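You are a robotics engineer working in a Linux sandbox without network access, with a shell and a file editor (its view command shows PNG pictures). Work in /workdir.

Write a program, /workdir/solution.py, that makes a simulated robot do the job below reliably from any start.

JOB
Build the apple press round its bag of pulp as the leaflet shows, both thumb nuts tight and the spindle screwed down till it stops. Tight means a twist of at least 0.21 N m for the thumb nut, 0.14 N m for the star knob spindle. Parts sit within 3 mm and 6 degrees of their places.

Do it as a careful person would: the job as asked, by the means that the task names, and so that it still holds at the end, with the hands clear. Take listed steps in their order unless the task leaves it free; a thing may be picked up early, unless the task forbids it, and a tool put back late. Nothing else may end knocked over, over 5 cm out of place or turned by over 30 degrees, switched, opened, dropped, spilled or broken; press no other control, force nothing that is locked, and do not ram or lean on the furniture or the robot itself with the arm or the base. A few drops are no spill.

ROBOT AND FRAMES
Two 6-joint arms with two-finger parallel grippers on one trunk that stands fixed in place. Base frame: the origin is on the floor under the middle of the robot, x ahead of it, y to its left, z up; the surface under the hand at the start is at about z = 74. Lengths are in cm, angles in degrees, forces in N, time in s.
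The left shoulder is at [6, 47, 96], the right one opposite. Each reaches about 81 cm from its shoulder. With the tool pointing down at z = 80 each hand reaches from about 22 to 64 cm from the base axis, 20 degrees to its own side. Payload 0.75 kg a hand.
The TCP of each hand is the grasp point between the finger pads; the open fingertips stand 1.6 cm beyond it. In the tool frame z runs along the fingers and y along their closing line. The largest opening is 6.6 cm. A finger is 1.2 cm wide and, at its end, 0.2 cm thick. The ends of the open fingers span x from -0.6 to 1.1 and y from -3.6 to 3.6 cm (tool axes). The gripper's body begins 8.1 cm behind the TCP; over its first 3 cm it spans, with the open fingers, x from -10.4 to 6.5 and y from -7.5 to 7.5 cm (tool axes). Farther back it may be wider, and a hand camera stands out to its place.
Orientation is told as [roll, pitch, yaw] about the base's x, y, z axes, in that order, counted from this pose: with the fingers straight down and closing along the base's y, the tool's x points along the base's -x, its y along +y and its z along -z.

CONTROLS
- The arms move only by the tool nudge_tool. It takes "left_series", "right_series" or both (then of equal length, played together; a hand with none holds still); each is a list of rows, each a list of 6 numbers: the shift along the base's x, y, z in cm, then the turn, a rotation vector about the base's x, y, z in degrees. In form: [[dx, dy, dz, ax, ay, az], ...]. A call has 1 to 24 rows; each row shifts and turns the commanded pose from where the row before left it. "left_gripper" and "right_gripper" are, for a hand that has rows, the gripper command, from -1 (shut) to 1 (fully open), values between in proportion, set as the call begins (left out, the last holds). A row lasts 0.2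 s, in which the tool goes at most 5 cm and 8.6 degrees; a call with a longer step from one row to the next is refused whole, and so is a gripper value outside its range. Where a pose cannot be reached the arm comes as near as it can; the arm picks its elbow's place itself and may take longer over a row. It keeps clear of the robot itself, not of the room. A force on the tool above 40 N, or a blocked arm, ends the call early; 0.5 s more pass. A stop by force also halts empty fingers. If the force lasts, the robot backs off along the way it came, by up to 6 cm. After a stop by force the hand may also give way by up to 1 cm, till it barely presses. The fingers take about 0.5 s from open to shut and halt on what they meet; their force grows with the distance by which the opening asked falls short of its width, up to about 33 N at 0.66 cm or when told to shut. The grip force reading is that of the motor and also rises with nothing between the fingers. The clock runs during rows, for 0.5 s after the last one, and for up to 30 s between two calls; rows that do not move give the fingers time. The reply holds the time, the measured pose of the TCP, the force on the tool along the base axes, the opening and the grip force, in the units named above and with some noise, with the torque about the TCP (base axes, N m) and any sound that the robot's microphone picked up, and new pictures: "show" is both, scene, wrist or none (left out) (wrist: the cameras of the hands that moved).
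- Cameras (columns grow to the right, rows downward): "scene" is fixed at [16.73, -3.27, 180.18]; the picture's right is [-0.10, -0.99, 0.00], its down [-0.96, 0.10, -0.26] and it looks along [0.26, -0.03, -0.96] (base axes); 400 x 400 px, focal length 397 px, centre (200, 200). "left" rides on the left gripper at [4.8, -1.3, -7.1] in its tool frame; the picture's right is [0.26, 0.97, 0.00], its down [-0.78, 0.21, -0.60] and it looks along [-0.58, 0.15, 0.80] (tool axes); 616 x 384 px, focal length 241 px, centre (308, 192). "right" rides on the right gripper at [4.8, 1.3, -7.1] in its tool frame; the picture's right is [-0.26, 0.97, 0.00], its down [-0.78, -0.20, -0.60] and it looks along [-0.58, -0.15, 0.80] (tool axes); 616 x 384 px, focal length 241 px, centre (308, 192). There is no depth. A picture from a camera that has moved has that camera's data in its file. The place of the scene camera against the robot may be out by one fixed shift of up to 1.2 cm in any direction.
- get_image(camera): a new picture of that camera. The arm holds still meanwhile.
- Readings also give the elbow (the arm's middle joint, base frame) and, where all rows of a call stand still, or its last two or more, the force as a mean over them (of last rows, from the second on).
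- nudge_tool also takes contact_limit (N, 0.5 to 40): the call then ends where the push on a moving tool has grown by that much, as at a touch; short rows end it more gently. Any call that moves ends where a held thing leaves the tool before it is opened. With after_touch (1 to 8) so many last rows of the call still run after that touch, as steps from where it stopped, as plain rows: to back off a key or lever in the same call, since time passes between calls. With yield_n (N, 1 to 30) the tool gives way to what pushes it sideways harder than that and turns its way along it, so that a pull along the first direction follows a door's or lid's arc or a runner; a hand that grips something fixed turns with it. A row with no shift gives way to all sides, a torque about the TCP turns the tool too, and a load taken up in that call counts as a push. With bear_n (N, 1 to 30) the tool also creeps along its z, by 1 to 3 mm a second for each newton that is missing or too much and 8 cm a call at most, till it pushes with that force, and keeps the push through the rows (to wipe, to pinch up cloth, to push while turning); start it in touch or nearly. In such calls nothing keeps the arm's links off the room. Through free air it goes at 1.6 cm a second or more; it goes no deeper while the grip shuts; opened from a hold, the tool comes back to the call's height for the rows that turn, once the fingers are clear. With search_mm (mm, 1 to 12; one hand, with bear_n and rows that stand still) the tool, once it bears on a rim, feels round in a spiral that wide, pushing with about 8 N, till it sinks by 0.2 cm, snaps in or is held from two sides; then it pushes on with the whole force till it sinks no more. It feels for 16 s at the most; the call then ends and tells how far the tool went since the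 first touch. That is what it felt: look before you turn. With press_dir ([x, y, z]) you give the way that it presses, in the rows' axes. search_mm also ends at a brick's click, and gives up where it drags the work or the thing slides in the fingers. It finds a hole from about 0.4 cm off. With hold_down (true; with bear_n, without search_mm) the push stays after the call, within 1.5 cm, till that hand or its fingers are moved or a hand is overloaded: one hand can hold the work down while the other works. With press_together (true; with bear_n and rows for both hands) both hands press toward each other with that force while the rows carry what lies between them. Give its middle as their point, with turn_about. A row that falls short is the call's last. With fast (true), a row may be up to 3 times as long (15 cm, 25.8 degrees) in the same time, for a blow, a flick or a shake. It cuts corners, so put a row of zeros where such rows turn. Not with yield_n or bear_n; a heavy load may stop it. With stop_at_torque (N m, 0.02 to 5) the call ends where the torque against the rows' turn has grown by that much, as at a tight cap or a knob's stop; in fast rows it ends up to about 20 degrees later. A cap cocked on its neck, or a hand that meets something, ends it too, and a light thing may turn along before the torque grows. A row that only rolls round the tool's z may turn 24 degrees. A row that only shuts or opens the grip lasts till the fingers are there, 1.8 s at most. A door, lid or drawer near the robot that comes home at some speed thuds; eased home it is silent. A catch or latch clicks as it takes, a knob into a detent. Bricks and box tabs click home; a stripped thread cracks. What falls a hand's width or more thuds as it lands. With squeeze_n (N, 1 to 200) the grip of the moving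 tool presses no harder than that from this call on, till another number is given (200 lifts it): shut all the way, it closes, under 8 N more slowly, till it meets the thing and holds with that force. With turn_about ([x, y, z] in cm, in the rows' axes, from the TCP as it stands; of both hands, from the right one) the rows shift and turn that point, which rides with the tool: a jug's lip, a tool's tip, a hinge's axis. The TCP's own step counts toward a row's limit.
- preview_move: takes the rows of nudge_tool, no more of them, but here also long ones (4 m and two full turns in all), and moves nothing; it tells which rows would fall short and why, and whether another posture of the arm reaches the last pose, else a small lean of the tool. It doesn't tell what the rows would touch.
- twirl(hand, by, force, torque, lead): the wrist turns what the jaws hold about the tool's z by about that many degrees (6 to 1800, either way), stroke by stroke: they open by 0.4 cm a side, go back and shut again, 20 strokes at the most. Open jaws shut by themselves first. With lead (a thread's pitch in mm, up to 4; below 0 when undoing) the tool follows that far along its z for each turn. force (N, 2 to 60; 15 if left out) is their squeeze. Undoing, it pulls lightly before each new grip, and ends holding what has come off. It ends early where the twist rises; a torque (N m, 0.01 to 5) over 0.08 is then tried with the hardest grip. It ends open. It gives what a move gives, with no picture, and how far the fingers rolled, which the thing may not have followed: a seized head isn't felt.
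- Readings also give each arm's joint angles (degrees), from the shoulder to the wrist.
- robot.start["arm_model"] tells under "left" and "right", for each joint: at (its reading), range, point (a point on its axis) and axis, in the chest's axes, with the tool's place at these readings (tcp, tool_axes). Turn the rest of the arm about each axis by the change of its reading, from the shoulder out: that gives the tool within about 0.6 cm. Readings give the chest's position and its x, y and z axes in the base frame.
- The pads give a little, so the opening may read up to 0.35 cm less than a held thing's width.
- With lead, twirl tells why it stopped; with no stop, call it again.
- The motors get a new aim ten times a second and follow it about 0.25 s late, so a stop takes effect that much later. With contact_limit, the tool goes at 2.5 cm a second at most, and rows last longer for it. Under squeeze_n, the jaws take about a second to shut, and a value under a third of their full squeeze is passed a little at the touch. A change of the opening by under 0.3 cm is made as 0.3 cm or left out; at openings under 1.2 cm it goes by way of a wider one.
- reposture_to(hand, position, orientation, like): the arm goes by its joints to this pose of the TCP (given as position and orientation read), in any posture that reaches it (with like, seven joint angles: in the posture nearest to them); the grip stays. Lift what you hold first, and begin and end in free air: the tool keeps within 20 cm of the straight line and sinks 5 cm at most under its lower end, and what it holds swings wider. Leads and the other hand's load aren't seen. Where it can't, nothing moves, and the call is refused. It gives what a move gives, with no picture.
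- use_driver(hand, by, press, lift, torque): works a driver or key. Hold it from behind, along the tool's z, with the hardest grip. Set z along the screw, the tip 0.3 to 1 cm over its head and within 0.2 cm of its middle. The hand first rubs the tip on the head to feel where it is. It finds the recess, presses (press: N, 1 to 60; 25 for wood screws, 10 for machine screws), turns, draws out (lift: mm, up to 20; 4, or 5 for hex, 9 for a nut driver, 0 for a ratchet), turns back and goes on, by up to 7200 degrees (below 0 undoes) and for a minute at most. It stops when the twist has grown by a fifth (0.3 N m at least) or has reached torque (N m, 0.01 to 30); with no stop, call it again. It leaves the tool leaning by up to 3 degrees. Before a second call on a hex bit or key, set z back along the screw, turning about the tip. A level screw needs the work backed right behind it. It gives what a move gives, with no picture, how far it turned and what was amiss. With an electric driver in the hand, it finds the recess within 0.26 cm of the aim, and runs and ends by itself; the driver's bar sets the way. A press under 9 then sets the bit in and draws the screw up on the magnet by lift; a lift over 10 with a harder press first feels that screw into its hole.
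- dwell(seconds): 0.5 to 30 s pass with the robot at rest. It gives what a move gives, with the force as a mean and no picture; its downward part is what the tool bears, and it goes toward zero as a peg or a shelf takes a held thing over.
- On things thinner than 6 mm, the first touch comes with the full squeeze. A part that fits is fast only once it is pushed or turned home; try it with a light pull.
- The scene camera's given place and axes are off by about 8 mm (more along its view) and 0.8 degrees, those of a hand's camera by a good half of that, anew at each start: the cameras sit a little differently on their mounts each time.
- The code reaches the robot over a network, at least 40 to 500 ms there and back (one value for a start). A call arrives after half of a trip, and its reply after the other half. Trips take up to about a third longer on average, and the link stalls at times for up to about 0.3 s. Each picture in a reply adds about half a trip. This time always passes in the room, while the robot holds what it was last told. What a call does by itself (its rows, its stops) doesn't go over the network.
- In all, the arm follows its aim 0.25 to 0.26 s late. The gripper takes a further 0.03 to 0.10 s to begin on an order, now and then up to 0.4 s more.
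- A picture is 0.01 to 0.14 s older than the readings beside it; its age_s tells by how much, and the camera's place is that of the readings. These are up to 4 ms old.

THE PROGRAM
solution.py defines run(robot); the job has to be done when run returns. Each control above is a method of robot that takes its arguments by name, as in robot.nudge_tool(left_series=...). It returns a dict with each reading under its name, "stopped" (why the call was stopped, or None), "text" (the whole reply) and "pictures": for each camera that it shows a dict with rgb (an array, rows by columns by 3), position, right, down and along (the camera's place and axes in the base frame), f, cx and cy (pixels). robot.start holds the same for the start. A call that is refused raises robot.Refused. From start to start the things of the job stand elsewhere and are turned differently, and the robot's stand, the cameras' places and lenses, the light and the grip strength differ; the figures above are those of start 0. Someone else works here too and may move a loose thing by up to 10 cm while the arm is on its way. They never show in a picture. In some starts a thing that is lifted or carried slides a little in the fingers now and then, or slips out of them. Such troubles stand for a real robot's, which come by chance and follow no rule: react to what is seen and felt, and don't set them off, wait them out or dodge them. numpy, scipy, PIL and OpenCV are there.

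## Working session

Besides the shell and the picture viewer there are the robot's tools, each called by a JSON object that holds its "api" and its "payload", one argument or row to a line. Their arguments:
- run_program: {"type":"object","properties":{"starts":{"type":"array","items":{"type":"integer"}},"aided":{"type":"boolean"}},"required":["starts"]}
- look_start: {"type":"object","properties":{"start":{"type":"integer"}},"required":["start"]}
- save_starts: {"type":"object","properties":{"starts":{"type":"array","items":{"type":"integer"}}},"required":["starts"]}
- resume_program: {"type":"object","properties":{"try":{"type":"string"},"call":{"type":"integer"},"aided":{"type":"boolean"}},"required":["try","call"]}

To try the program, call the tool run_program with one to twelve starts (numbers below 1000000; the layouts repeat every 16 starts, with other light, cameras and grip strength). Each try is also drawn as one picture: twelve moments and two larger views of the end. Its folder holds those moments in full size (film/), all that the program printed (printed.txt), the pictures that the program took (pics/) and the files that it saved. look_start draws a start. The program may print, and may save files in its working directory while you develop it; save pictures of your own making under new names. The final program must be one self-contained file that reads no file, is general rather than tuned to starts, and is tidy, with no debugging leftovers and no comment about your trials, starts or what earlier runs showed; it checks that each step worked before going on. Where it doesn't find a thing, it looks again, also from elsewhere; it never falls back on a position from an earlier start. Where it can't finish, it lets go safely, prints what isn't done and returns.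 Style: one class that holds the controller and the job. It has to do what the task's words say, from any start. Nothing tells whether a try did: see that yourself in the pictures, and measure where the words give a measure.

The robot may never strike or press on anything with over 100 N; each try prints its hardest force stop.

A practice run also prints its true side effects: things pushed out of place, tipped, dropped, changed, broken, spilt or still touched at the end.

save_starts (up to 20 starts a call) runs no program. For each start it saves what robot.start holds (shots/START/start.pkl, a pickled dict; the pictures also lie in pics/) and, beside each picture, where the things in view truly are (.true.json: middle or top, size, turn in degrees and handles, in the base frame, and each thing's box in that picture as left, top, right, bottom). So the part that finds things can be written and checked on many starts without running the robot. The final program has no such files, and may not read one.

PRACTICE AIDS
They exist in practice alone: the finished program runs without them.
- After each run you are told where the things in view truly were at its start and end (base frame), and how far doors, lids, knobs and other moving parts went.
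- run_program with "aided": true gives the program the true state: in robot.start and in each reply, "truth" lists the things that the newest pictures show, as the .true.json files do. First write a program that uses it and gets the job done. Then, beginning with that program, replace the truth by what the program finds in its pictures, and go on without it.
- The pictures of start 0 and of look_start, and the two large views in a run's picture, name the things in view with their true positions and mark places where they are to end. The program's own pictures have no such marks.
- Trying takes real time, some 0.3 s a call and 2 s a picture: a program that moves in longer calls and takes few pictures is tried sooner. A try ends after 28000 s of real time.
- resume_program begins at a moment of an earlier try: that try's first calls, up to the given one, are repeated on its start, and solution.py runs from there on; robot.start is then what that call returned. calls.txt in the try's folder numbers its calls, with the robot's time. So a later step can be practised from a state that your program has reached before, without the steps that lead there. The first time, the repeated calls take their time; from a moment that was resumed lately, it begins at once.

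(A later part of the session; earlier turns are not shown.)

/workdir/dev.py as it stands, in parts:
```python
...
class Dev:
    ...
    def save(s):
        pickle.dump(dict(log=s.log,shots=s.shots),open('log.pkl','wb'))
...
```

{"api": "run_program", "payload": {
  "starts": [160,161,162,163,164,165,166,167,168,174]
}}

```text
start 160: the program ran to its end; ended at 2814 s after 1571 calls; force stops 0; side effects: none; picture: runs/080_start160/film.png
truly, at the start (base frame, cm): stave middle [56.5, 26.0, 79.1], turned -90.0 degrees; stave middle [56.5, 20.2, 79.1], turned -90.0 degrees; stave middle [56.5, 14.4, 79.1], turned -90.0 degrees; stave middle [56.5, 8.6, 79.1], turned -90.0 degrees; stave middle [48.0, 26.0, 79.1], turned -90.0 degrees; stave middle [48.0, 20.2, 79.1], turned -90.0 degrees; stave middle [48.0, 14.4, 79.1], turned -90.0 degrees; stave middle [48.0, 8.6, 79.1], turned -90.0 degrees; stave middle [39.5, 26.0, 79.1], turned -90.0 degrees; stave middle [39.5, 20.2, 79.1], turned -90.0 degrees; steel hoop middle [32.5, -29.8, 75.8], turned 12.0 degrees; apple pulp bag middle [41.0, -44.1, 78.9], turned -95.0 degrees; pressing plate middle [50.5, -27.0, 76.8], turned -90.0 degrees; cross beam middle [58.5, -34.0, 76.9], turned -90.0 degrees; black sleeve middle [31.5, 12.4, 76.7], turned 36.0 degrees; black sleeve middle [27.7, -2.3, 74.8], turned -91.0 degrees
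truly, at the end (base frame, cm): stave middle [53.0, -9.6, 81.7], turned -108.0 degrees; stave middle [52.9, -6.4, 81.7], turned -72.0 degrees; stave middle [51.0, -12.3, 81.7], turned -144.0 degrees; stave middle [51.1, -3.7, 81.7], turned -36.0 degrees; stave middle [48.0, -13.3, 81.7], turned 180.0 degrees; stave middle [44.8, -12.3, 81.7], turned -37.0 degrees; stave middle [44.9, -3.7, 81.7], turned -144.0 degrees; stave middle [42.9, -9.6, 81.7], turned -72.0 degrees; stave middle [42.9, -6.3, 81.7], turned 71.0 degrees; steel hoop middle [48.1, -8.0, 85.5], turned 90.0 degrees; apple pulp bag middle [48.0, -8.0, 81.5], turned -68.0 degrees; pressing plate middle [47.9, -8.0, 85.2], turned -80.0 degrees; cross beam middle [48.0, -7.9, 90.1], turned -90.0 degrees; thumb nut middle [48.0, 1.8, 91.7], turned 32.0 degrees; thumb nut middle [47.9, -17.8, 91.7], turned -76.0 degrees; star knob spindle middle [48.0, -7.9, 90.9], turned 170.0 degrees
Trouble: the nut has slid in the fingers.
The press is built, the nuts are tight and the spindle is screwed down.

start 161: the program ran to its end; ended at 3101 s after 1439 calls; force stops 0; side effects: none; picture: runs/080_start161/film.png
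truly, at the start (base frame, cm): stave middle [56.5, 36.0, 79.1], turned -90.0 degrees; stave middle [56.5, 30.2, 79.1], turned -90.0 degrees; stave middle [56.5, 24.4, 79.1], turned -90.0 degrees; stave middle [56.5, 18.6, 79.1], turned -90.0 degrees; stave middle [48.0, 36.0, 79.1], turned -90.0 degrees; stave middle [48.0, 30.2, 79.1], turned -90.0 degrees; stave middle [48.0, 24.4, 79.1], turned -90.0 degrees; stave middle [48.0, 18.6, 79.1], turned -90.0 degrees; stave middle [39.5, 36.0, 79.1], turned -90.0 degrees; stave middle [39.5, 30.2, 79.1], turned -90.0 degrees; steel hoop middle [38.5, -19.5, 75.8], turned -90.0 degrees; apple pulp bag middle [36.6, -33.9, 78.9], turned -48.0 degrees; pressing plate middle [50.5, -17.0, 76.8], turned -90.0 degrees; cross beam middle [58.5, -24.0, 76.9], turned -90.0 degrees; black sleeve middle [34.3, 20.4, 76.7], turned -57.0 degrees; black sleeve middle [52.4, 18.6, 76.7], turned 25.0 degrees
truly, at the end (base frame, cm): stave middle [51.0, -2.3, 81.7], turned -144.0 degrees; stave middle [47.9, -3.3, 81.7], turned -2.0 degrees; stave middle [47.9, 7.3, 81.7], turned 0.0 degrees; stave middle [44.9, -2.3, 81.7], turned -36.0 degrees; stave middle [44.8, 6.4, 81.7], turned 36.0 degrees; stave middle [42.9, 0.5, 81.7], turned -72.0 degrees; stave middle [42.9, 3.7, 81.7], turned -108.0 degrees; steel hoop middle [47.9, 2.1, 85.5], turned 1.0 degrees; apple pulp bag middle [47.9, 2.0, 81.5], turned -127.0 degrees; pressing plate middle [48.0, 2.2, 85.2], turned -122.0 degrees; cross beam middle [47.9, 2.0, 90.1], turned -90.0 degrees; black sleeve middle [47.9, -7.8, 87.5], turned 75.0 degrees; thumb nut middle [47.9, 11.8, 91.7], turned 162.0 degrees; thumb nut middle [47.9, -7.8, 91.7], turned 171.0 degrees; star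 knob spindle middle [47.9, 2.0, 90.9], turned -160.0 degrees
Trouble: the plate isn't where it was.
Trouble: the left arm stopped short: stopped in row 7 (left hand): the held thing left the tool; the commanded pose is now the measured one.
The press is built, the nuts are tight and the spindle is screwed down.

start 162: the program ran to its end; ended at 3398 s after 1677 calls; force stops 0; side effects: none; picture: runs/080_start162/film.png
truly, at the start (base frame, cm): stave middle [61.5, 26.0, 79.1], turned -90.0 degrees; stave middle [61.5, 20.2, 79.1], turned -90.0 degrees; stave middle [61.5, 14.4, 79.1], turned -90.0 degrees; stave middle [61.5, 8.6, 79.1], turned -90.0 degrees; stave middle [53.0, 26.0, 79.1], turned -90.0 degrees; stave middle [53.0, 20.2, 79.1], turned -90.0 degrees; stave middle [53.0, 14.4, 79.1], turned -90.0 degrees; stave middle [53.0, 8.6, 79.1], turned -90.0 degrees; stave middle [44.5, 26.0, 79.1], turned -90.0 degrees; stave middle [44.5, 20.2, 79.1], turned -90.0 degrees; steel hoop middle [43.5, -29.5, 75.8], turned -90.0 degrees; apple pulp bag middle [43.5, -41.8, 78.9], turned -90.0 degrees; pressing plate middle [55.5, -27.0, 76.8], turned -90.0 degrees; cross beam middle [63.5, -34.0, 76.9], turned -90.0 degrees; black sleeve middle [66.5, 24.0, 76.7], turned -162.0 degrees; black sleeve middle [48.7, 11.6, 76.7], turned -64.0 degrees
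truly, at the end (base frame, cm): stave middle [58.0, -9.6, 81.7], turned -108.0 degrees; stave middle [53.0, -13.3, 81.7], turned -180.0 degrees; stave middle [49.8, -12.4, 81.7], turned -36.0 degrees; stave middle [49.9, -3.7, 81.7], turned -145.0 degrees; stave middle [48.0, -9.6, 81.7], turned -72.0 degrees; stave middle [47.9, -6.3, 81.7], turned -108.0 degrees; steel hoop middle [52.9, -8.1, 85.5], turned -163.0 degrees; apple pulp bag middle [52.9, -8.1, 81.5], turned -145.0 degrees; pressing plate middle [52.9, -8.0, 85.2], turned -120.0 degrees; cross beam middle [53.0, -8.1, 90.1], turned -90.0 degrees; thumb nut middle [53.0, 1.8, 91.7], turned -135.0 degrees; thumb nut middle [53.0, -17.8, 91.7], turned -84.0 degrees; star knob spindle middle [53.0, -8.1, 90.9], turned 74.0 degrees
Trouble: the spindle has slid in the fingers.
The press is built, the nuts are tight and the spindle is screwed down.

start 163: the program ran to its end; ended at 2787 s after 1466 calls; force stops 0; side effects: none; picture: runs/080_start163/film.png
truly, at the start (base frame, cm): stave middle [56.5, 26.0, 79.1], turned -90.0 degrees; stave middle [56.5, 20.2, 79.1], turned -90.0 degrees; stave middle [56.5, 14.4, 79.1], turned -90.0 degrees; stave middle [56.5, 8.6, 79.1], turned -90.0 degrees; stave middle [48.0, 26.0, 79.1], turned -90.0 degrees; stave middle [48.0, 20.2, 79.1], turned -90.0 degrees; stave middle [48.0, 14.4, 79.1], turned -90.0 degrees; stave middle [48.0, 8.6, 79.1], turned -90.0 degrees; stave middle [39.5, 26.0, 79.1], turned -90.0 degrees; stave middle [39.5, 20.2, 79.1], turned -90.0 degrees; steel hoop middle [38.5, -29.5, 75.8], turned -90.0 degrees; apple pulp bag middle [36.9, -51.9, 78.0], turned 19.0 degrees; pressing plate middle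 [50.5, -27.0, 76.8], turned -90.0 degrees; cross beam middle [58.5, -34.0, 76.9], turned -90.0 degrees; black sleeve middle [33.3, -0.2, 76.7], turned -68.0 degrees; black sleeve middle [61.5, 4.3, 76.7], turned -130.0 degrees
truly, at the end (base frame, cm): stave middle [52.9, -9.7, 81.7], turned -108.0 degrees; stave middle [53.0, -6.4, 81.7], turned -71.0 degrees; stave middle [51.0, -12.3, 81.7], turned -144.0 degrees; stave middle [47.9, -13.3, 81.7], turned 180.0 degrees; stave middle [47.9, -2.7, 81.7], turned 0.0 degrees; stave middle [44.8, -12.3, 81.7], turned -36.0 degrees; stave middle [42.9, -9.7, 81.7], turned -72.0 degrees; stave middle [42.9, -6.4, 81.7], turned 71.0 degrees; steel hoop middle [47.9, -8.0, 85.5], turned -30.0 degrees; apple pulp bag middle [47.9, -8.0, 81.5], turned 109.0 degrees; pressing plate middle [48.0, -8.0, 85.2], turned -67.0 degrees; cross beam middle [48.0, -7.9, 90.1], turned -90.0 degrees; black sleeve middle [47.9, -17.8, 87.5], turned -106.0 degrees; black sleeve middle [48.0, 1.7, 87.5], turned -110.0 degrees; thumb nut middle [48.0, 1.8, 91.7], turned 150.0 degrees; thumb nut middle [47.9, -17.8, 91.7], turned 48.0 degrees
The press is built, the nuts are tight and the spindle is screwed down.

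start 164: the program ran to its end; ended at 3091 s after 1664 calls; force stops 0; side effects: none; picture: runs/080_start164/film.png
truly, at the start (base frame, cm): stave middle [61.5, 31.0, 79.1], turned -90.0 degrees; stave middle [61.5, 25.2, 79.1], turned -90.0 degrees; stave middle [61.5, 19.4, 79.1], turned -90.0 degrees; stave middle [61.5, 13.6, 79.1], turned -90.0 degrees; stave middle [53.0, 31.0, 79.1], turned -90.0 degrees; stave middle [53.0, 25.2, 79.1], turned -90.0 degrees; stave middle [53.0, 19.4, 79.1], turned -90.0 degrees; stave middle [53.0, 13.6, 79.1], turned -90.0 degrees; stave middle [44.5, 31.0, 79.1], turned -90.0 degrees; stave middle [44.5, 25.2, 79.1], turned -90.0 degrees; steel hoop middle [38.7, -25.7, 75.8], turned -170.0 degrees; apple pulp bag middle [41.8, -39.4, 78.9], turned 6.0 degrees; pressing plate middle [55.5, -22.0, 76.8], turned -90.0 degrees; cross beam middle [63.5, -29.0, 76.9], turned -90.0 degrees; black sleeve middle [32.7, 4.8, 74.8], turned 89.0 degrees; black sleeve middle [36.3, 32.9, 76.7], turned -111.0 degrees
truly, at the end (base frame, cm): stave middle [58.0, -4.6, 81.7], turned -108.0 degrees; stave middle [56.1, -7.2, 81.7], turned -143.0 degrees; stave middle [52.9, -8.4, 81.7], turned 180.0 degrees; stave middle [53.0, 2.2, 81.7], turned 0.0 degrees; stave middle [49.8, -7.3, 81.7], turned -36.0 degrees; stave middle [49.9, 1.3, 81.7], turned -144.0 degrees; stave middle [47.9, -4.6, 81.7], turned -72.0 degrees; stave middle [47.9, -1.3, 81.7], turned 72.0 degrees; steel hoop middle [53.0, -3.1, 85.5], turned -89.0 degrees; apple pulp bag middle [52.9, -3.0, 81.5], turned -63.0 degrees; pressing plate middle [53.0, -3.0, 85.2], turned -140.0 degrees; cross beam middle [52.9, -3.0, 90.1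], turned -90.0 degrees; black sleeve middle [53.0, 6.9, 87.5], turned -169.0 degrees; thumb nut middle [53.0, 6.8, 91.7], turned -40.0 degrees; thumb nut middle [53.0, -12.8, 91.7], turned 80.0 degrees; star knob spindle middle [52.9, -3.0, 90.9], turned 151.0 degrees
The press is built, the nuts are tight and the spindle is screwed down.

start 165: the program ran to its end; ended at 2895 s after 1517 calls; force stops 0; side effects: none; picture: runs/080_start165/film.png
truly, at the start (base frame, cm): stave middle [61.5, 26.0, 79.1], turned -90.0 degrees; stave middle [61.5, 20.2, 79.1], turned -90.0 degrees; stave middle [61.5, 14.4, 79.1], turned -90.0 degrees; stave middle [61.5, 8.6, 79.1], turned -90.0 degrees; stave middle [53.0, 26.0, 79.1], turned -90.0 degrees; stave middle [53.0, 20.2, 79.1], turned -90.0 degrees; stave middle [53.0, 14.4, 79.1], turned -90.0 degrees; stave middle [53.0, 8.6, 79.1], turned -90.0 degrees; stave middle [44.5, 26.0, 79.1], turned -90.0 degrees; stave middle [44.5, 20.2, 79.1], turned -90.0 degrees; steel hoop middle [41.9, -34.0, 75.8], turned -177.0 degrees; apple pulp bag middle [42.6, -52.1, 78.0], turned -40.0 degrees; pressing plate middle [55.5, -27.0, 76.8], turned -90.0 degrees; cross beam middle [63.5, -34.0, 76.9], turned -90.0 degrees; black sleeve middle [39.9, 5.1, 76.7], turned 156.0 degrees; black sleeve middle [69.8, 20.5, 74.8], turned 91.0 degrees
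truly, at the end (base frame, cm): stave middle [58.0, -6.4, 81.7], turned -72.0 degrees; stave middle [56.0, -3.7, 81.7], turned -36.0 degrees; stave middle [52.9, -13.3, 81.7], turned -180.0 degrees; stave middle [49.8, -12.3, 81.7], turned -36.0 degrees; stave middle [47.9, -9.7, 81.7], turned -72.0 degrees; stave middle [47.9, -6.3, 81.7], turned -108.0 degrees; steel hoop middle [52.8, -8.0, 85.5], turned -66.0 degrees; apple pulp bag middle [52.9, -7.9, 81.5], turned 72.0 degrees; pressing plate middle [53.0, -8.0, 85.2], turned -58.0 degrees; cross beam middle [52.9, -8.1, 90.1], turned -90.0 degrees; black sleeve middle [53.0, 1.8, 87.5], turned -100.0 degrees; thumb nut middle [53.0, 1.8, 91.7], turned 155.0 degrees; thumb nut middle [52.9, -17.8, 91.7], turned 159.0 degrees; star knob spindle middle [52.9, -8.1, 90.9], turned 131.0 degrees
The press is built, the nuts are tight and the spindle is screwed down.

start 166: the program ran to its end; ended at 2457 s after 1313 calls; force stops 0; side effects: none; picture: runs/080_start166/film.png
truly, at the start (base frame, cm): stave middle [56.5, 36.0, 79.1], turned -90.0 degrees; stave middle [56.5, 30.2, 79.1], turned -90.0 degrees; stave middle [56.5, 24.4, 79.1], turned -90.0 degrees; stave middle [56.5, 18.6, 79.1], turned -90.0 degrees; stave middle [48.0, 36.0, 79.1], turned -90.0 degrees; stave middle [48.0, 30.2, 79.1], turned -90.0 degrees; stave middle [48.0, 24.4, 79.1], turned -90.0 degrees; stave middle [48.0, 18.6, 79.1], turned -90.0 degrees; stave middle [39.5, 36.0, 79.1], turned -90.0 degrees; stave middle [39.5, 30.2, 79.1], turned -90.0 degrees; steel hoop middle [38.5, -19.5, 75.8], turned -90.0 degrees; apple pulp bag middle [40.9, -36.0, 78.9], turned 93.0 degrees; pressing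 plate middle [50.5, -17.0, 76.8], turned -90.0 degrees; cross beam middle [58.5, -24.0, 76.9], turned -90.0 degrees; black sleeve middle [31.6, 43.5, 74.8], turned 180.0 degrees; black sleeve middle [40.6, 24.6, 76.7], turned -166.0 degrees
truly, at the end (base frame, cm): stave middle [51.0, -2.2, 81.7], turned -145.0 degrees; stave middle [47.9, -3.3, 81.7], turned 0.0 degrees; stave middle [44.8, -2.2, 81.7], turned -36.0 degrees; stave middle [42.9, 0.4, 81.7], turned -72.0 degrees; stave middle [42.9, 3.7, 81.7], turned -107.0 degrees; steel hoop middle [47.9, 2.1, 85.5], turned -11.0 degrees; apple pulp bag middle [48.0, 1.9, 81.5], turned -176.0 degrees; pressing plate middle [47.9, 2.1, 85.2], turned -101.0 degrees; cross beam middle [47.9, 1.9, 90.1], turned -90.0 degrees; black sleeve middle [48.0, -7.8, 87.5], turned -86.0 degrees; thumb nut middle [47.9, 11.8, 91.7], turned -73.0 degrees; thumb nut middle [47.9, -7.8, 91.7], turned -43.0 degrees; star knob spindle middle [47.9, 1.9, 90.9], turned 80.0 degrees
Trouble: the nut isn't where it was.
The press is built, the nuts are tight and the spindle is screwed down.

start 167: the program ran to its end; ended at 2631 s after 1425 calls; force stops 0; side effects: none; picture: runs/080_start167/film.png
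truly, at the start (base frame, cm): stave middle [56.5, 26.0, 79.1], turned -90.0 degrees; stave middle [56.5, 20.2, 79.1], turned -90.0 degrees; stave middle [56.5, 14.4, 79.1], turned -90.0 degrees; stave middle [56.5, 8.6, 79.1], turned -90.0 degrees; stave middle [48.0, 26.0, 79.1], turned -90.0 degrees; stave middle [48.0, 20.2, 79.1], turned -90.0 degrees; stave middle [48.0, 14.4, 79.1], turned -90.0 degrees; stave middle [48.0, 8.6, 79.1], turned -90.0 degrees; stave middle [39.5, 26.0, 79.1], turned -90.0 degrees; stave middle [39.5, 20.2, 79.1], turned -90.0 degrees; steel hoop middle [38.5, -29.5, 75.8], turned -90.0 degrees; apple pulp bag middle [37.6, -44.3, 78.9], turned -105.0 degrees; pressing plate middle [50.5, -27.0, 76.8], turned -90.0 degrees; cross beam middle [58.5, -34.0, 76.9], turned -90.0 degrees; black sleeve middle [34.0, -4.1, 76.7], turned 98.0 degrees; black sleeve middle [29.0, -17.9, 75.8], turned -171.0 degrees
truly, at the end (base frame, cm): stave middle [51.0, -12.4, 81.7], turned -144.0 degrees; stave middle [51.0, -3.7, 81.7], turned -36.0 degrees; stave middle [47.9, -13.4, 81.7], turned 180.0 degrees; stave middle [47.9, -2.7, 81.7], turned 0.0 degrees; stave middle [44.8, -12.3, 81.7], turned -36.0 degrees; stave middle [44.9, -3.6, 81.7], turned -144.0 degrees; stave middle [42.9, -9.6, 81.7], turned -71.0 degrees; stave middle [42.9, -6.3, 81.7], turned 71.0 degrees; steel hoop middle [47.9, -8.0, 85.5], turned -7.0 degrees; apple pulp bag middle [47.9, -8.0, 81.5], turned -114.0 degrees; pressing plate middle [47.9, -8.0, 85.2], turned -70.0 degrees; cross beam middle [48.0, -8.0, 90.1], turned -90.0 degrees; black sleeve middle [47.9, 1.8, 87.5], turned 129.0 degrees; black sleeve middle [47.9, -17.8, 87.5], turned 179.0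 degrees; thumb nut middle [48.0, 1.8, 91.7], turned 15.0 degrees; thumb nut middle [47.9, -17.8, 91.7], turned -7.0 degrees
The press is built, the nuts are tight and the spindle is screwed down.

start 168: the program ran to its end; ended at 3013 s after 1535 calls; force stops 0; side effects: none; picture: runs/080_start168/film.png
truly, at the start (base frame, cm): stave middle [56.5, 26.0, 79.1], turned -90.0 degrees; stave middle [56.5, 20.2, 79.1], turned -90.0 degrees; stave middle [56.5, 14.4, 79.1], turned -90.0 degrees; stave middle [56.5, 8.6, 79.1], turned -90.0 degrees; stave middle [48.0, 26.0, 79.1], turned -90.0 degrees; stave middle [48.0, 20.2, 79.1], turned -90.0 degrees; stave middle [48.0, 14.4, 79.1], turned -90.0 degrees; stave middle [48.0, 8.6, 79.1], turned -90.0 degrees; stave middle [39.5, 26.0, 79.1], turned -90.0 degrees; stave middle [39.5, 20.2, 79.1], turned -90.0 degrees; steel hoop middle [38.5, -29.5, 75.8], turned -90.0 degrees; apple pulp bag middle [34.3, -52.9, 78.0], turned -56.0 degrees; pressing plate middle [50.5, -27.0, 76.8], turned -90.0 degrees; cross beam middle [58.5, -34.0, 76.9], turned -90.0 degrees; black sleeve middle [64.9, 21.9, 74.8], turned 90.0 degrees; black sleeve middle [31.4, 10.8, 76.7], turned 19.0 degrees
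truly, at the end (base frame, cm): stave middle [53.0, -9.7, 81.7], turned -107.0 degrees; stave middle [53.0, -6.4, 81.7], turned -73.0 degrees; stave middle [51.0, -12.3, 81.7], turned -144.0 degrees; stave middle [51.1, -3.8, 81.7], turned -37.0 degrees; stave middle [47.9, -13.3, 81.7], turned 179.0 degrees; stave middle [48.0, -2.8, 81.7], turned -1.0 degrees; stave middle [44.8, -12.3, 81.7], turned -37.0 degrees; stave middle [44.9, -3.7, 81.7], turned -144.0 degrees; stave middle [42.9, -9.6, 81.7], turned -72.0 degrees; stave middle [42.9, -6.4, 81.7], turned 72.0 degrees; steel hoop middle [47.9, -8.1, 85.5], turned -7.0 degrees; apple pulp bag middle [47.9, -8.0, 81.5], turned -25.0 degrees; pressing plate middle [48.0, -8.0, 85.2], turned -71.0 degrees; cross beam middle [48.0, -8.0, 90.1], turned -90.0 degrees; black sleeve middle [47.9, 1.8, 87.5], turned -45.0 degrees; thumb nut middle [48.0, 1.8, 91.7], turned 8.0 degrees
Trouble: the right arm stopped short: stopped in row 12 (right hand): the held thing left the tool; the commanded pose is now the measured one.
The press is built, the nuts are tight and the spindle is screwed down.

start 174: the program ran to its end; ended at 3271 s after 1618 calls; force stops 0; side effects: none; picture: runs/080_start174/film.png
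truly, at the start (base frame, cm): stave middle [61.5, 31.0, 79.1], turned -90.0 degrees; stave middle [61.5, 25.2, 79.1], turned -90.0 degrees; stave middle [61.5, 19.4, 79.1], turned -90.0 degrees; stave middle [61.5, 13.6, 79.1], turned -90.0 degrees; stave middle [53.0, 31.0, 79.1], turned -90.0 degrees; stave middle [53.0, 25.2, 79.1], turned -90.0 degrees; stave middle [53.0, 19.4, 79.1], turned -90.0 degrees; stave middle [53.0, 13.6, 79.1], turned -90.0 degrees; stave middle [44.5, 31.0, 79.1], turned -90.0 degrees; stave middle [44.5, 25.2, 79.1], turned -90.0 degrees; steel hoop middle [39.3, -26.9, 75.8], turned -69.0 degrees; apple pulp bag middle [53.4, -49.5, 78.0], turned 62.0 degrees; pressing plate middle [55.5, -22.0, 76.8], turned -90.0 degrees; cross beam middle [63.5, -29.0, 76.9], turned -90.0 degrees; black sleeve middle [36.1, 28.2, 76.7], turned 2.0 degrees; thumb nut middle [37.8, 33.8, 75.7], turned 71.0 degrees
truly, at the end (base frame, cm): stave middle [58.0, -4.7, 81.7], turned -108.0 degrees; stave middle [58.0, -1.4, 81.7], turned -72.0 degrees; stave middle [56.0, -7.3, 81.7], turned 36.0 degrees; stave middle [52.9, -8.4, 81.7], turned -180.0 degrees; stave middle [49.8, -7.3, 81.7], turned -36.0 degrees; stave middle [49.9, 1.2, 81.7], turned -144.0 degrees; stave middle [48.0, -4.7, 81.7], turned -71.0 degrees; stave middle [47.9, -1.4, 81.7], turned -108.0 degrees; steel hoop middle [53.0, -3.0, 85.5], turned 23.0 degrees; apple pulp bag middle [52.9, -3.0, 81.5], turned 146.0 degrees; pressing plate middle [52.9, -3.1, 85.2], turned -140.0 degrees; cross beam middle [52.9, -3.0, 90.1], turned -90.0 degrees; black sleeve middle [52.9, -12.8, 87.5], turned -52.0 degrees; thumb nut middle [53.0, 6.8, 91.7], turned 123.0 degrees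; thumb nut middle [52.9, -12.8, 91.7], turned 92.0 degrees; star knob spindle middle [52.9, -3.0, 90.9], turned 129.0 degrees
Trouble: the left arm stopped short: stopped in row 11 (left hand): the held thing left the tool; the commanded pose is now the measured one.
The press is built, the nuts are tight and the spindle is screwed down.
```

```bash
cd /workdir; ls runs/080_start168 runs/080_start168/film; python - <<'E'
from PIL import Image
import glob
ims=[]
for n in (160,161,162,163,164,165,166,167,168,174):
    im=Image.open(f'runs/080_start{n}/film.png').convert('RGB'); ims.append(im.crop((120,600,520,1000)))
for name,part in (('a',ims[:6]),('b',ims[6:])):
    W=Image.new('RGB',(1800,1200) if name=='a' else (1400,1400))
    s=600 if name=='a' else 700; c=3 if name=='a' else 2
    for k,im in enumerate(part): W.paste(im.resize((s,s),Image.LANCZOS),(s*(k%c),s*(k//c)))
    W.save(f'v/end_{name}.png')
E
```

```text
runs/080_start168:
calls.txt
film
film.png
pics
printed.txt
solution.py

runs/080_start168/film:
00_0s.png
01_45s.png
02_134s.png
03_255s.png
04_408s.png
05_777s.png
06_964s.png
07_1324s.png
08_1628s.png
09_2006s.png
10_2741s.png
11_3013s.png
```

View /workdir/v/end_a.png

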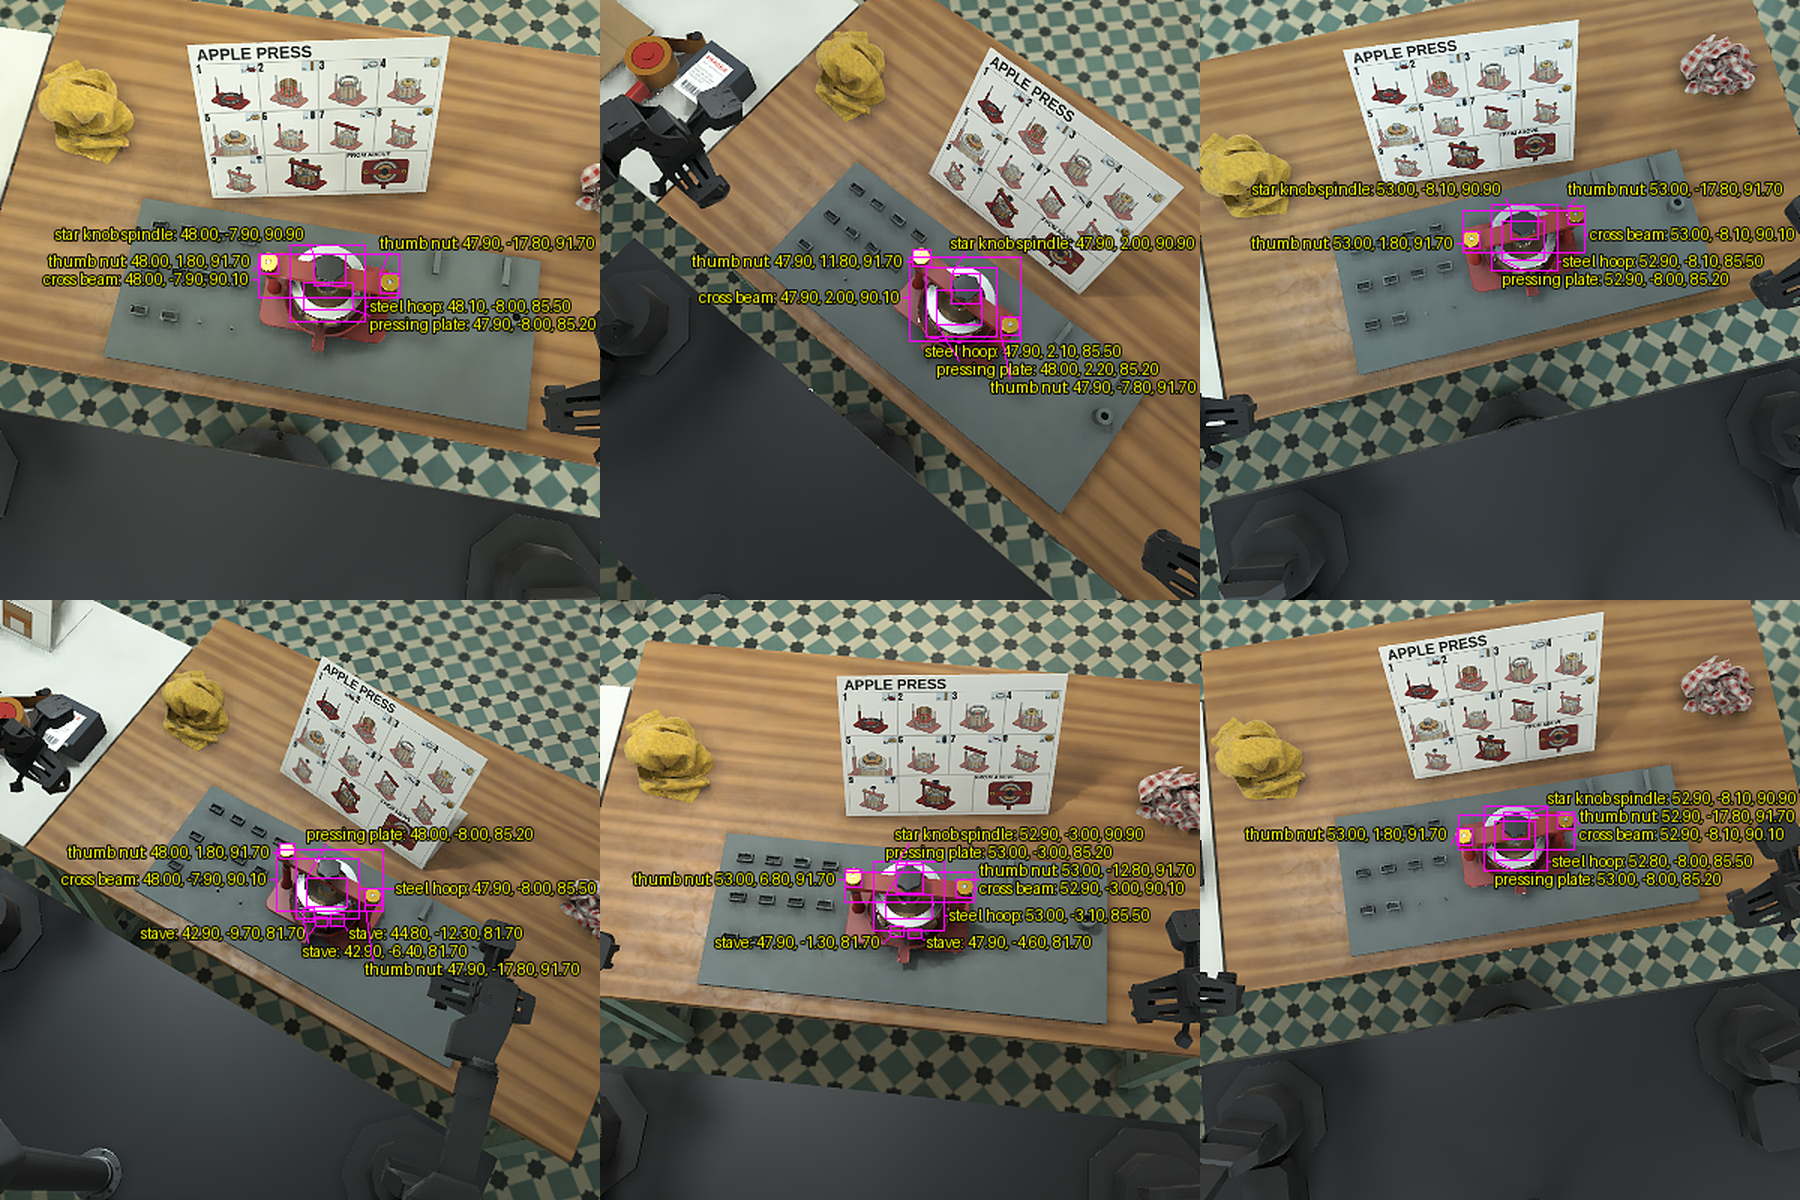

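View /workdir/v/end_b.png

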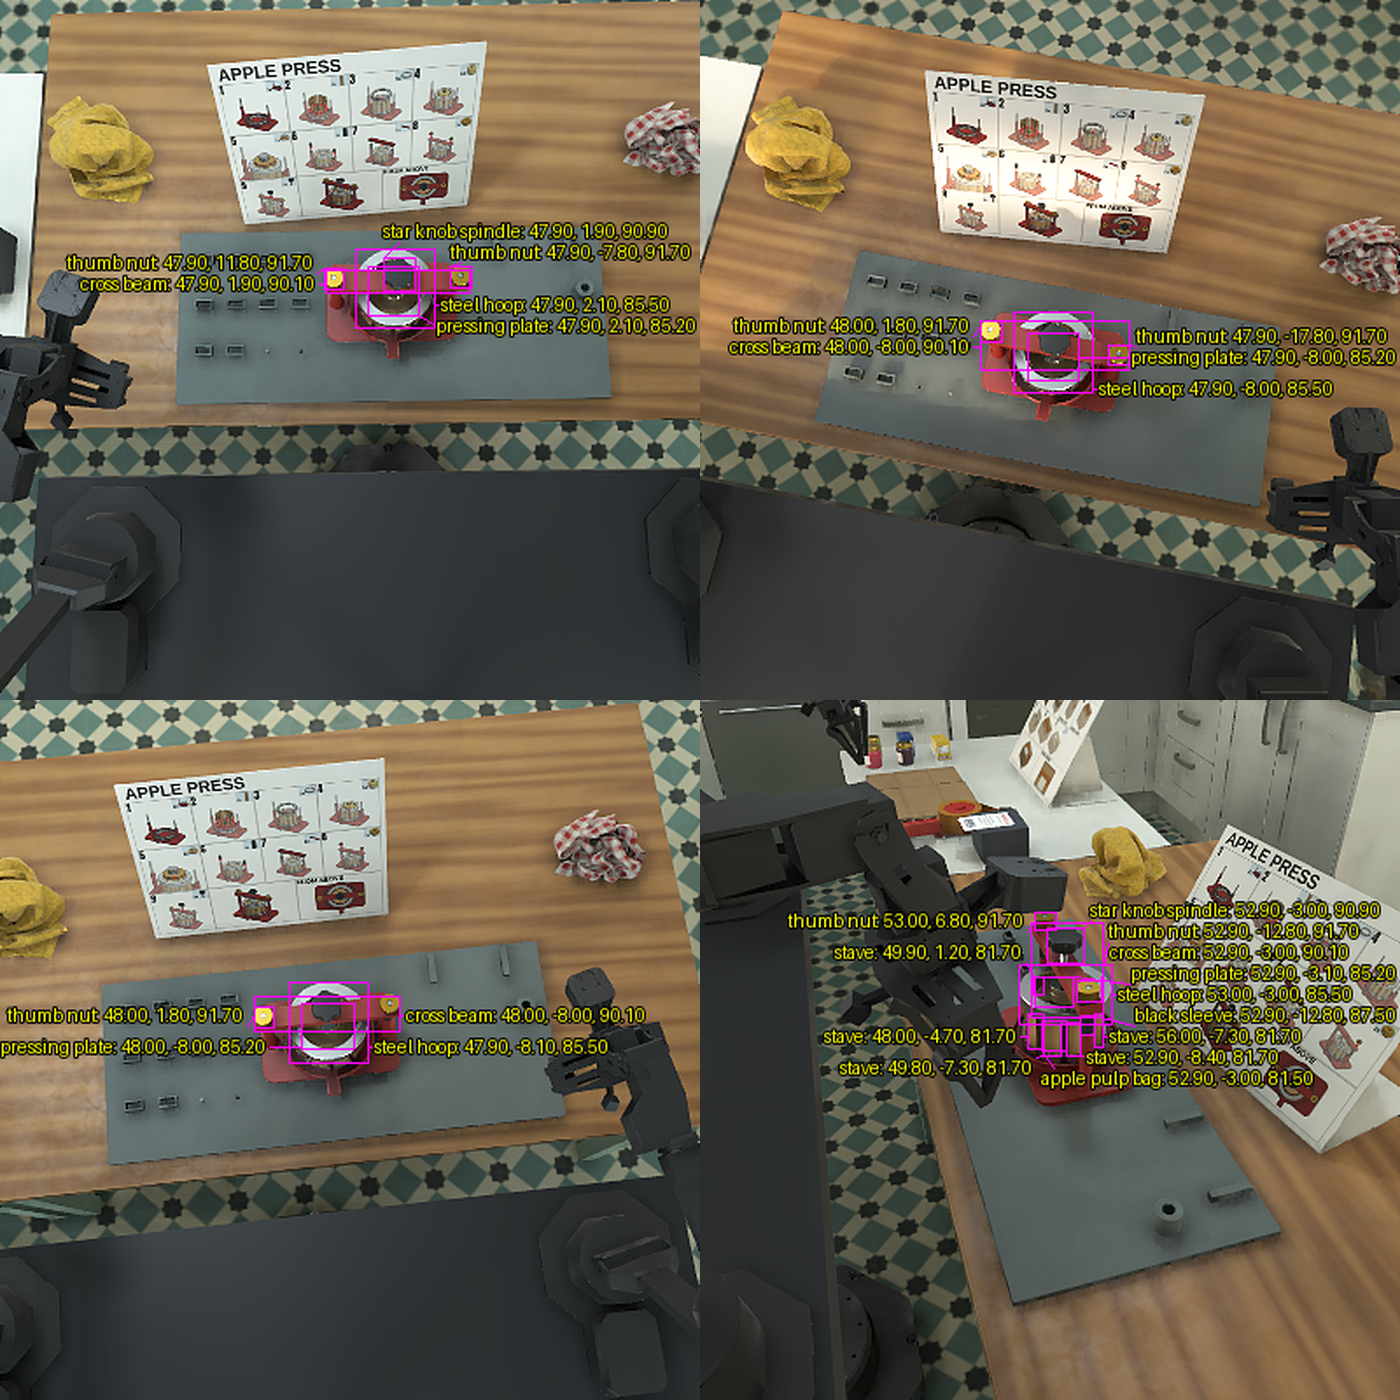

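```bash
cd /workdir; python - <<'E'
from PIL import Image, ImageDraw
import glob,os
W=Image.new('RGB',(616*2,384*4))
for r,n in enumerate((160,163,167,168)):
    fs=sorted(glob.glob(f'runs/080_start{n}/pics/*.png'),key=lambda f:int(os.path.basename(f).split('_')[0]))[-2:]
    for c,f in enumerate(fs):
        im=Image.open(f).convert('RGB'); ImageDraw.Draw(im).text((5,5),f'{n} {os.path.basename(f)}',fill=(255,255,0)); W.paste(im,(616*c,384*r))
W.save('v/last.png')
E
sed -n '/# -- screwing/,/# -- the staves and the hoop/p' solution.py
```

```text
    # -- screwing

    def arc(self, part, target):
        """The hand and the hold that give the longest clockwise stroke.

        The arc's `door` is an angle along it at which the hand can come and go.
        """
        turns, things, best = spin(Z, np.arange(270, -270, -6.0)), self.things(part), None
        axis = target.pose[:2, 3]
        ends = shift(*axis, np.array([[part.pose[Z, 3]], [target.thread.seat]]))
        slanted = [hold for hold in part.kind.holds
                   if hold.width > 2 and 15 < np.degrees(np.arcsin(hold.pose[X, Z])) < 62]
        for hand, hold in product(SIDE, slanted):
            tools, opening = ends @ turns @ hold.pose, min(hold.width + WIDE_SPARE, OPEN)
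            joints = self.joints_for(hand, tools)
            good = ((slack(joints) > 3) & (joints[..., 2] > 42)).all(0)
            if good.any():
                good[good] = self.clearance(hand, joints[1, good], things, opening, cap=0.5) > 0.15
            good[1:] &= abs(np.diff(joints[0], axis=0)).max(1) < 25
            roomy, first = (slack(self.joints_for(hand, tools @ shift(z=-BACK_OFF))) > 0).all(0), 0
            for last in range(len(turns)):
                first = max(first, last - 21) if good[last] else last + 1
                length, doors = 6 * (last - first), 6 * np.flatnonzero(roomy[first:last + 1])
                worth = length - 20 * hold.price
                if len(doors) and (best is None or worth > best.worth):
                    best = Rec(hand=hand, axis=axis, first=turns[first] @ hold.pose, length=length,
                               door=doors[len(doors) // 2], width=hold.width, opening=opening,
                               worth=worth)
        if best is None or best.length < 30:
            raise RuntimeError(f"neither hand can turn the {part.kind.name}")
        return best

    def on_arc(self, arc, part, angles):
        """Tool poses at these angles along the arc, at the part's present height."""
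        return shift(*arc.axis, part.pose[Z, 3]) @ spin(Z, -np.asarray(angles)) @ arc.first

    def swing(self, arc, part, start, end, step=6.0, twist=None):
        """Turns the tool along the arc. Tells whether the twist limit ended that."""
        count = int(abs(end - start) / step + 0.99) or 2
        tools = self.on_arc(arc, part, np.linspace(start, end, count + 1))
        return self.follow(arc.hand, self.joints_for(arc.hand, tools), twist)

    def stroke(self, arc, part, thread, start, squeeze, gentle):
        """Grips a part and turns it on. Returns the angle reached and whether it got stiff."""
        hand, arm, tool = arc.hand, self.arms[arc.hand], self.on_arc(arc, part, start)
        end, step, twist = (start + 36, 1.5, thread.twist) if gentle else (arc.length, 6.0, 0.15)
        self.sync(hand)
        self.steer(hand, tool, within=0.12)
        self.set_opening(hand, 0, squeeze_n=squeeze)
        gripped = arm.width > 0.75 * arc.width
        stiff = gripped and self.swing(arc, part, start, min(end, arc.length), step, twist)
        turned = -six_of(self.tool(hand) @ inv(tool))[3 + Z]
        self.set_opening(hand, arc.opening, squeeze_n=FULL_SQUEEZE)
        if not gripped:
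            raise RuntimeError(f"the fingers have missed the {part.kind.name}")
        sunk = min(thread.pitch * turned / 360, max(part.pose[Z, 3] - thread.seat, 0))
        part.pose = shift(z=-sunk) @ part.pose
        return start + turned, stiff

    def screw(self, part, target):
        """Screws a part down that stands on its thread, stroke by stroke, till it is tight.

        While it runs free, a light grip keeps the press from being shaken. Once it gets stiff, the
        strokes are slow and begin on its flats, so that the grip itself adds no twist. It is tight
        when two of those in a row end at the full twist.
        """
        thread, arc, stops, seated = target.thread, self.arc(part, target), 0, 0
        hand, angle, door = arc.hand, arc.door, self.on_arc(arc, part, arc.door)
        self.travel(OTHER[hand], REST)
        self.set_opening(hand, arc.opening)
        self.go_to(hand, door @ shift(z=-BACK_OFF))
        self.steer(hand, door @ shift(z=-2.5), within=0.12)
        self.glide(hand, door)
        for count in range(120):
            if count % 3 == 0:
                self.check_part(part, [hand], (0.03, 0.03, 0.2, 0.5, 0.5, 0.1), (0, 0, 0.6))
                if not sits(part, target):
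                    raise RuntimeError(f"the {part.kind.name} isn't on its thread")
            on_flats = (angle - 3) % thread.flats
            start = on_flats if stops and on_flats < arc.length - 15 else 0
            self.swing(arc, part, angle, start)
            seated += part.pose[Z, 3] < thread.seat + 0.05
            squeeze = thread.squeeze if stops or seated > 4 else LIGHT_SQUEEZE
            angle, stiff = self.stroke(arc, part, thread, start, squeeze, gentle=stops > 0)
            stops = stops + 1 if stiff else 0
            if stops > 2:
                break
        self.sync(hand)
        self.swing(arc, part, angle, arc.door)
        self.glide(hand, self.on_arc(arc, part, arc.door) @ shift(z=-BACK_OFF))
        if stops <= 2:
            raise LookupError(f"the {part.kind.name} doesn't get tight")
        self.watch(hand, part)
        self.check_part(part, [OTHER[hand], hand], (0.1, 0.1, 0.2, 0.5, 0.5, 0.1), (0, 0, 1.5))
        if not part.sure:
            self.seek(part)
        if part.pose[Z, 3] > thread.seat + 0.4:
            raise RuntimeError(f"the {part.kind.name} isn't down")

    # -- the staves and the hoop
```

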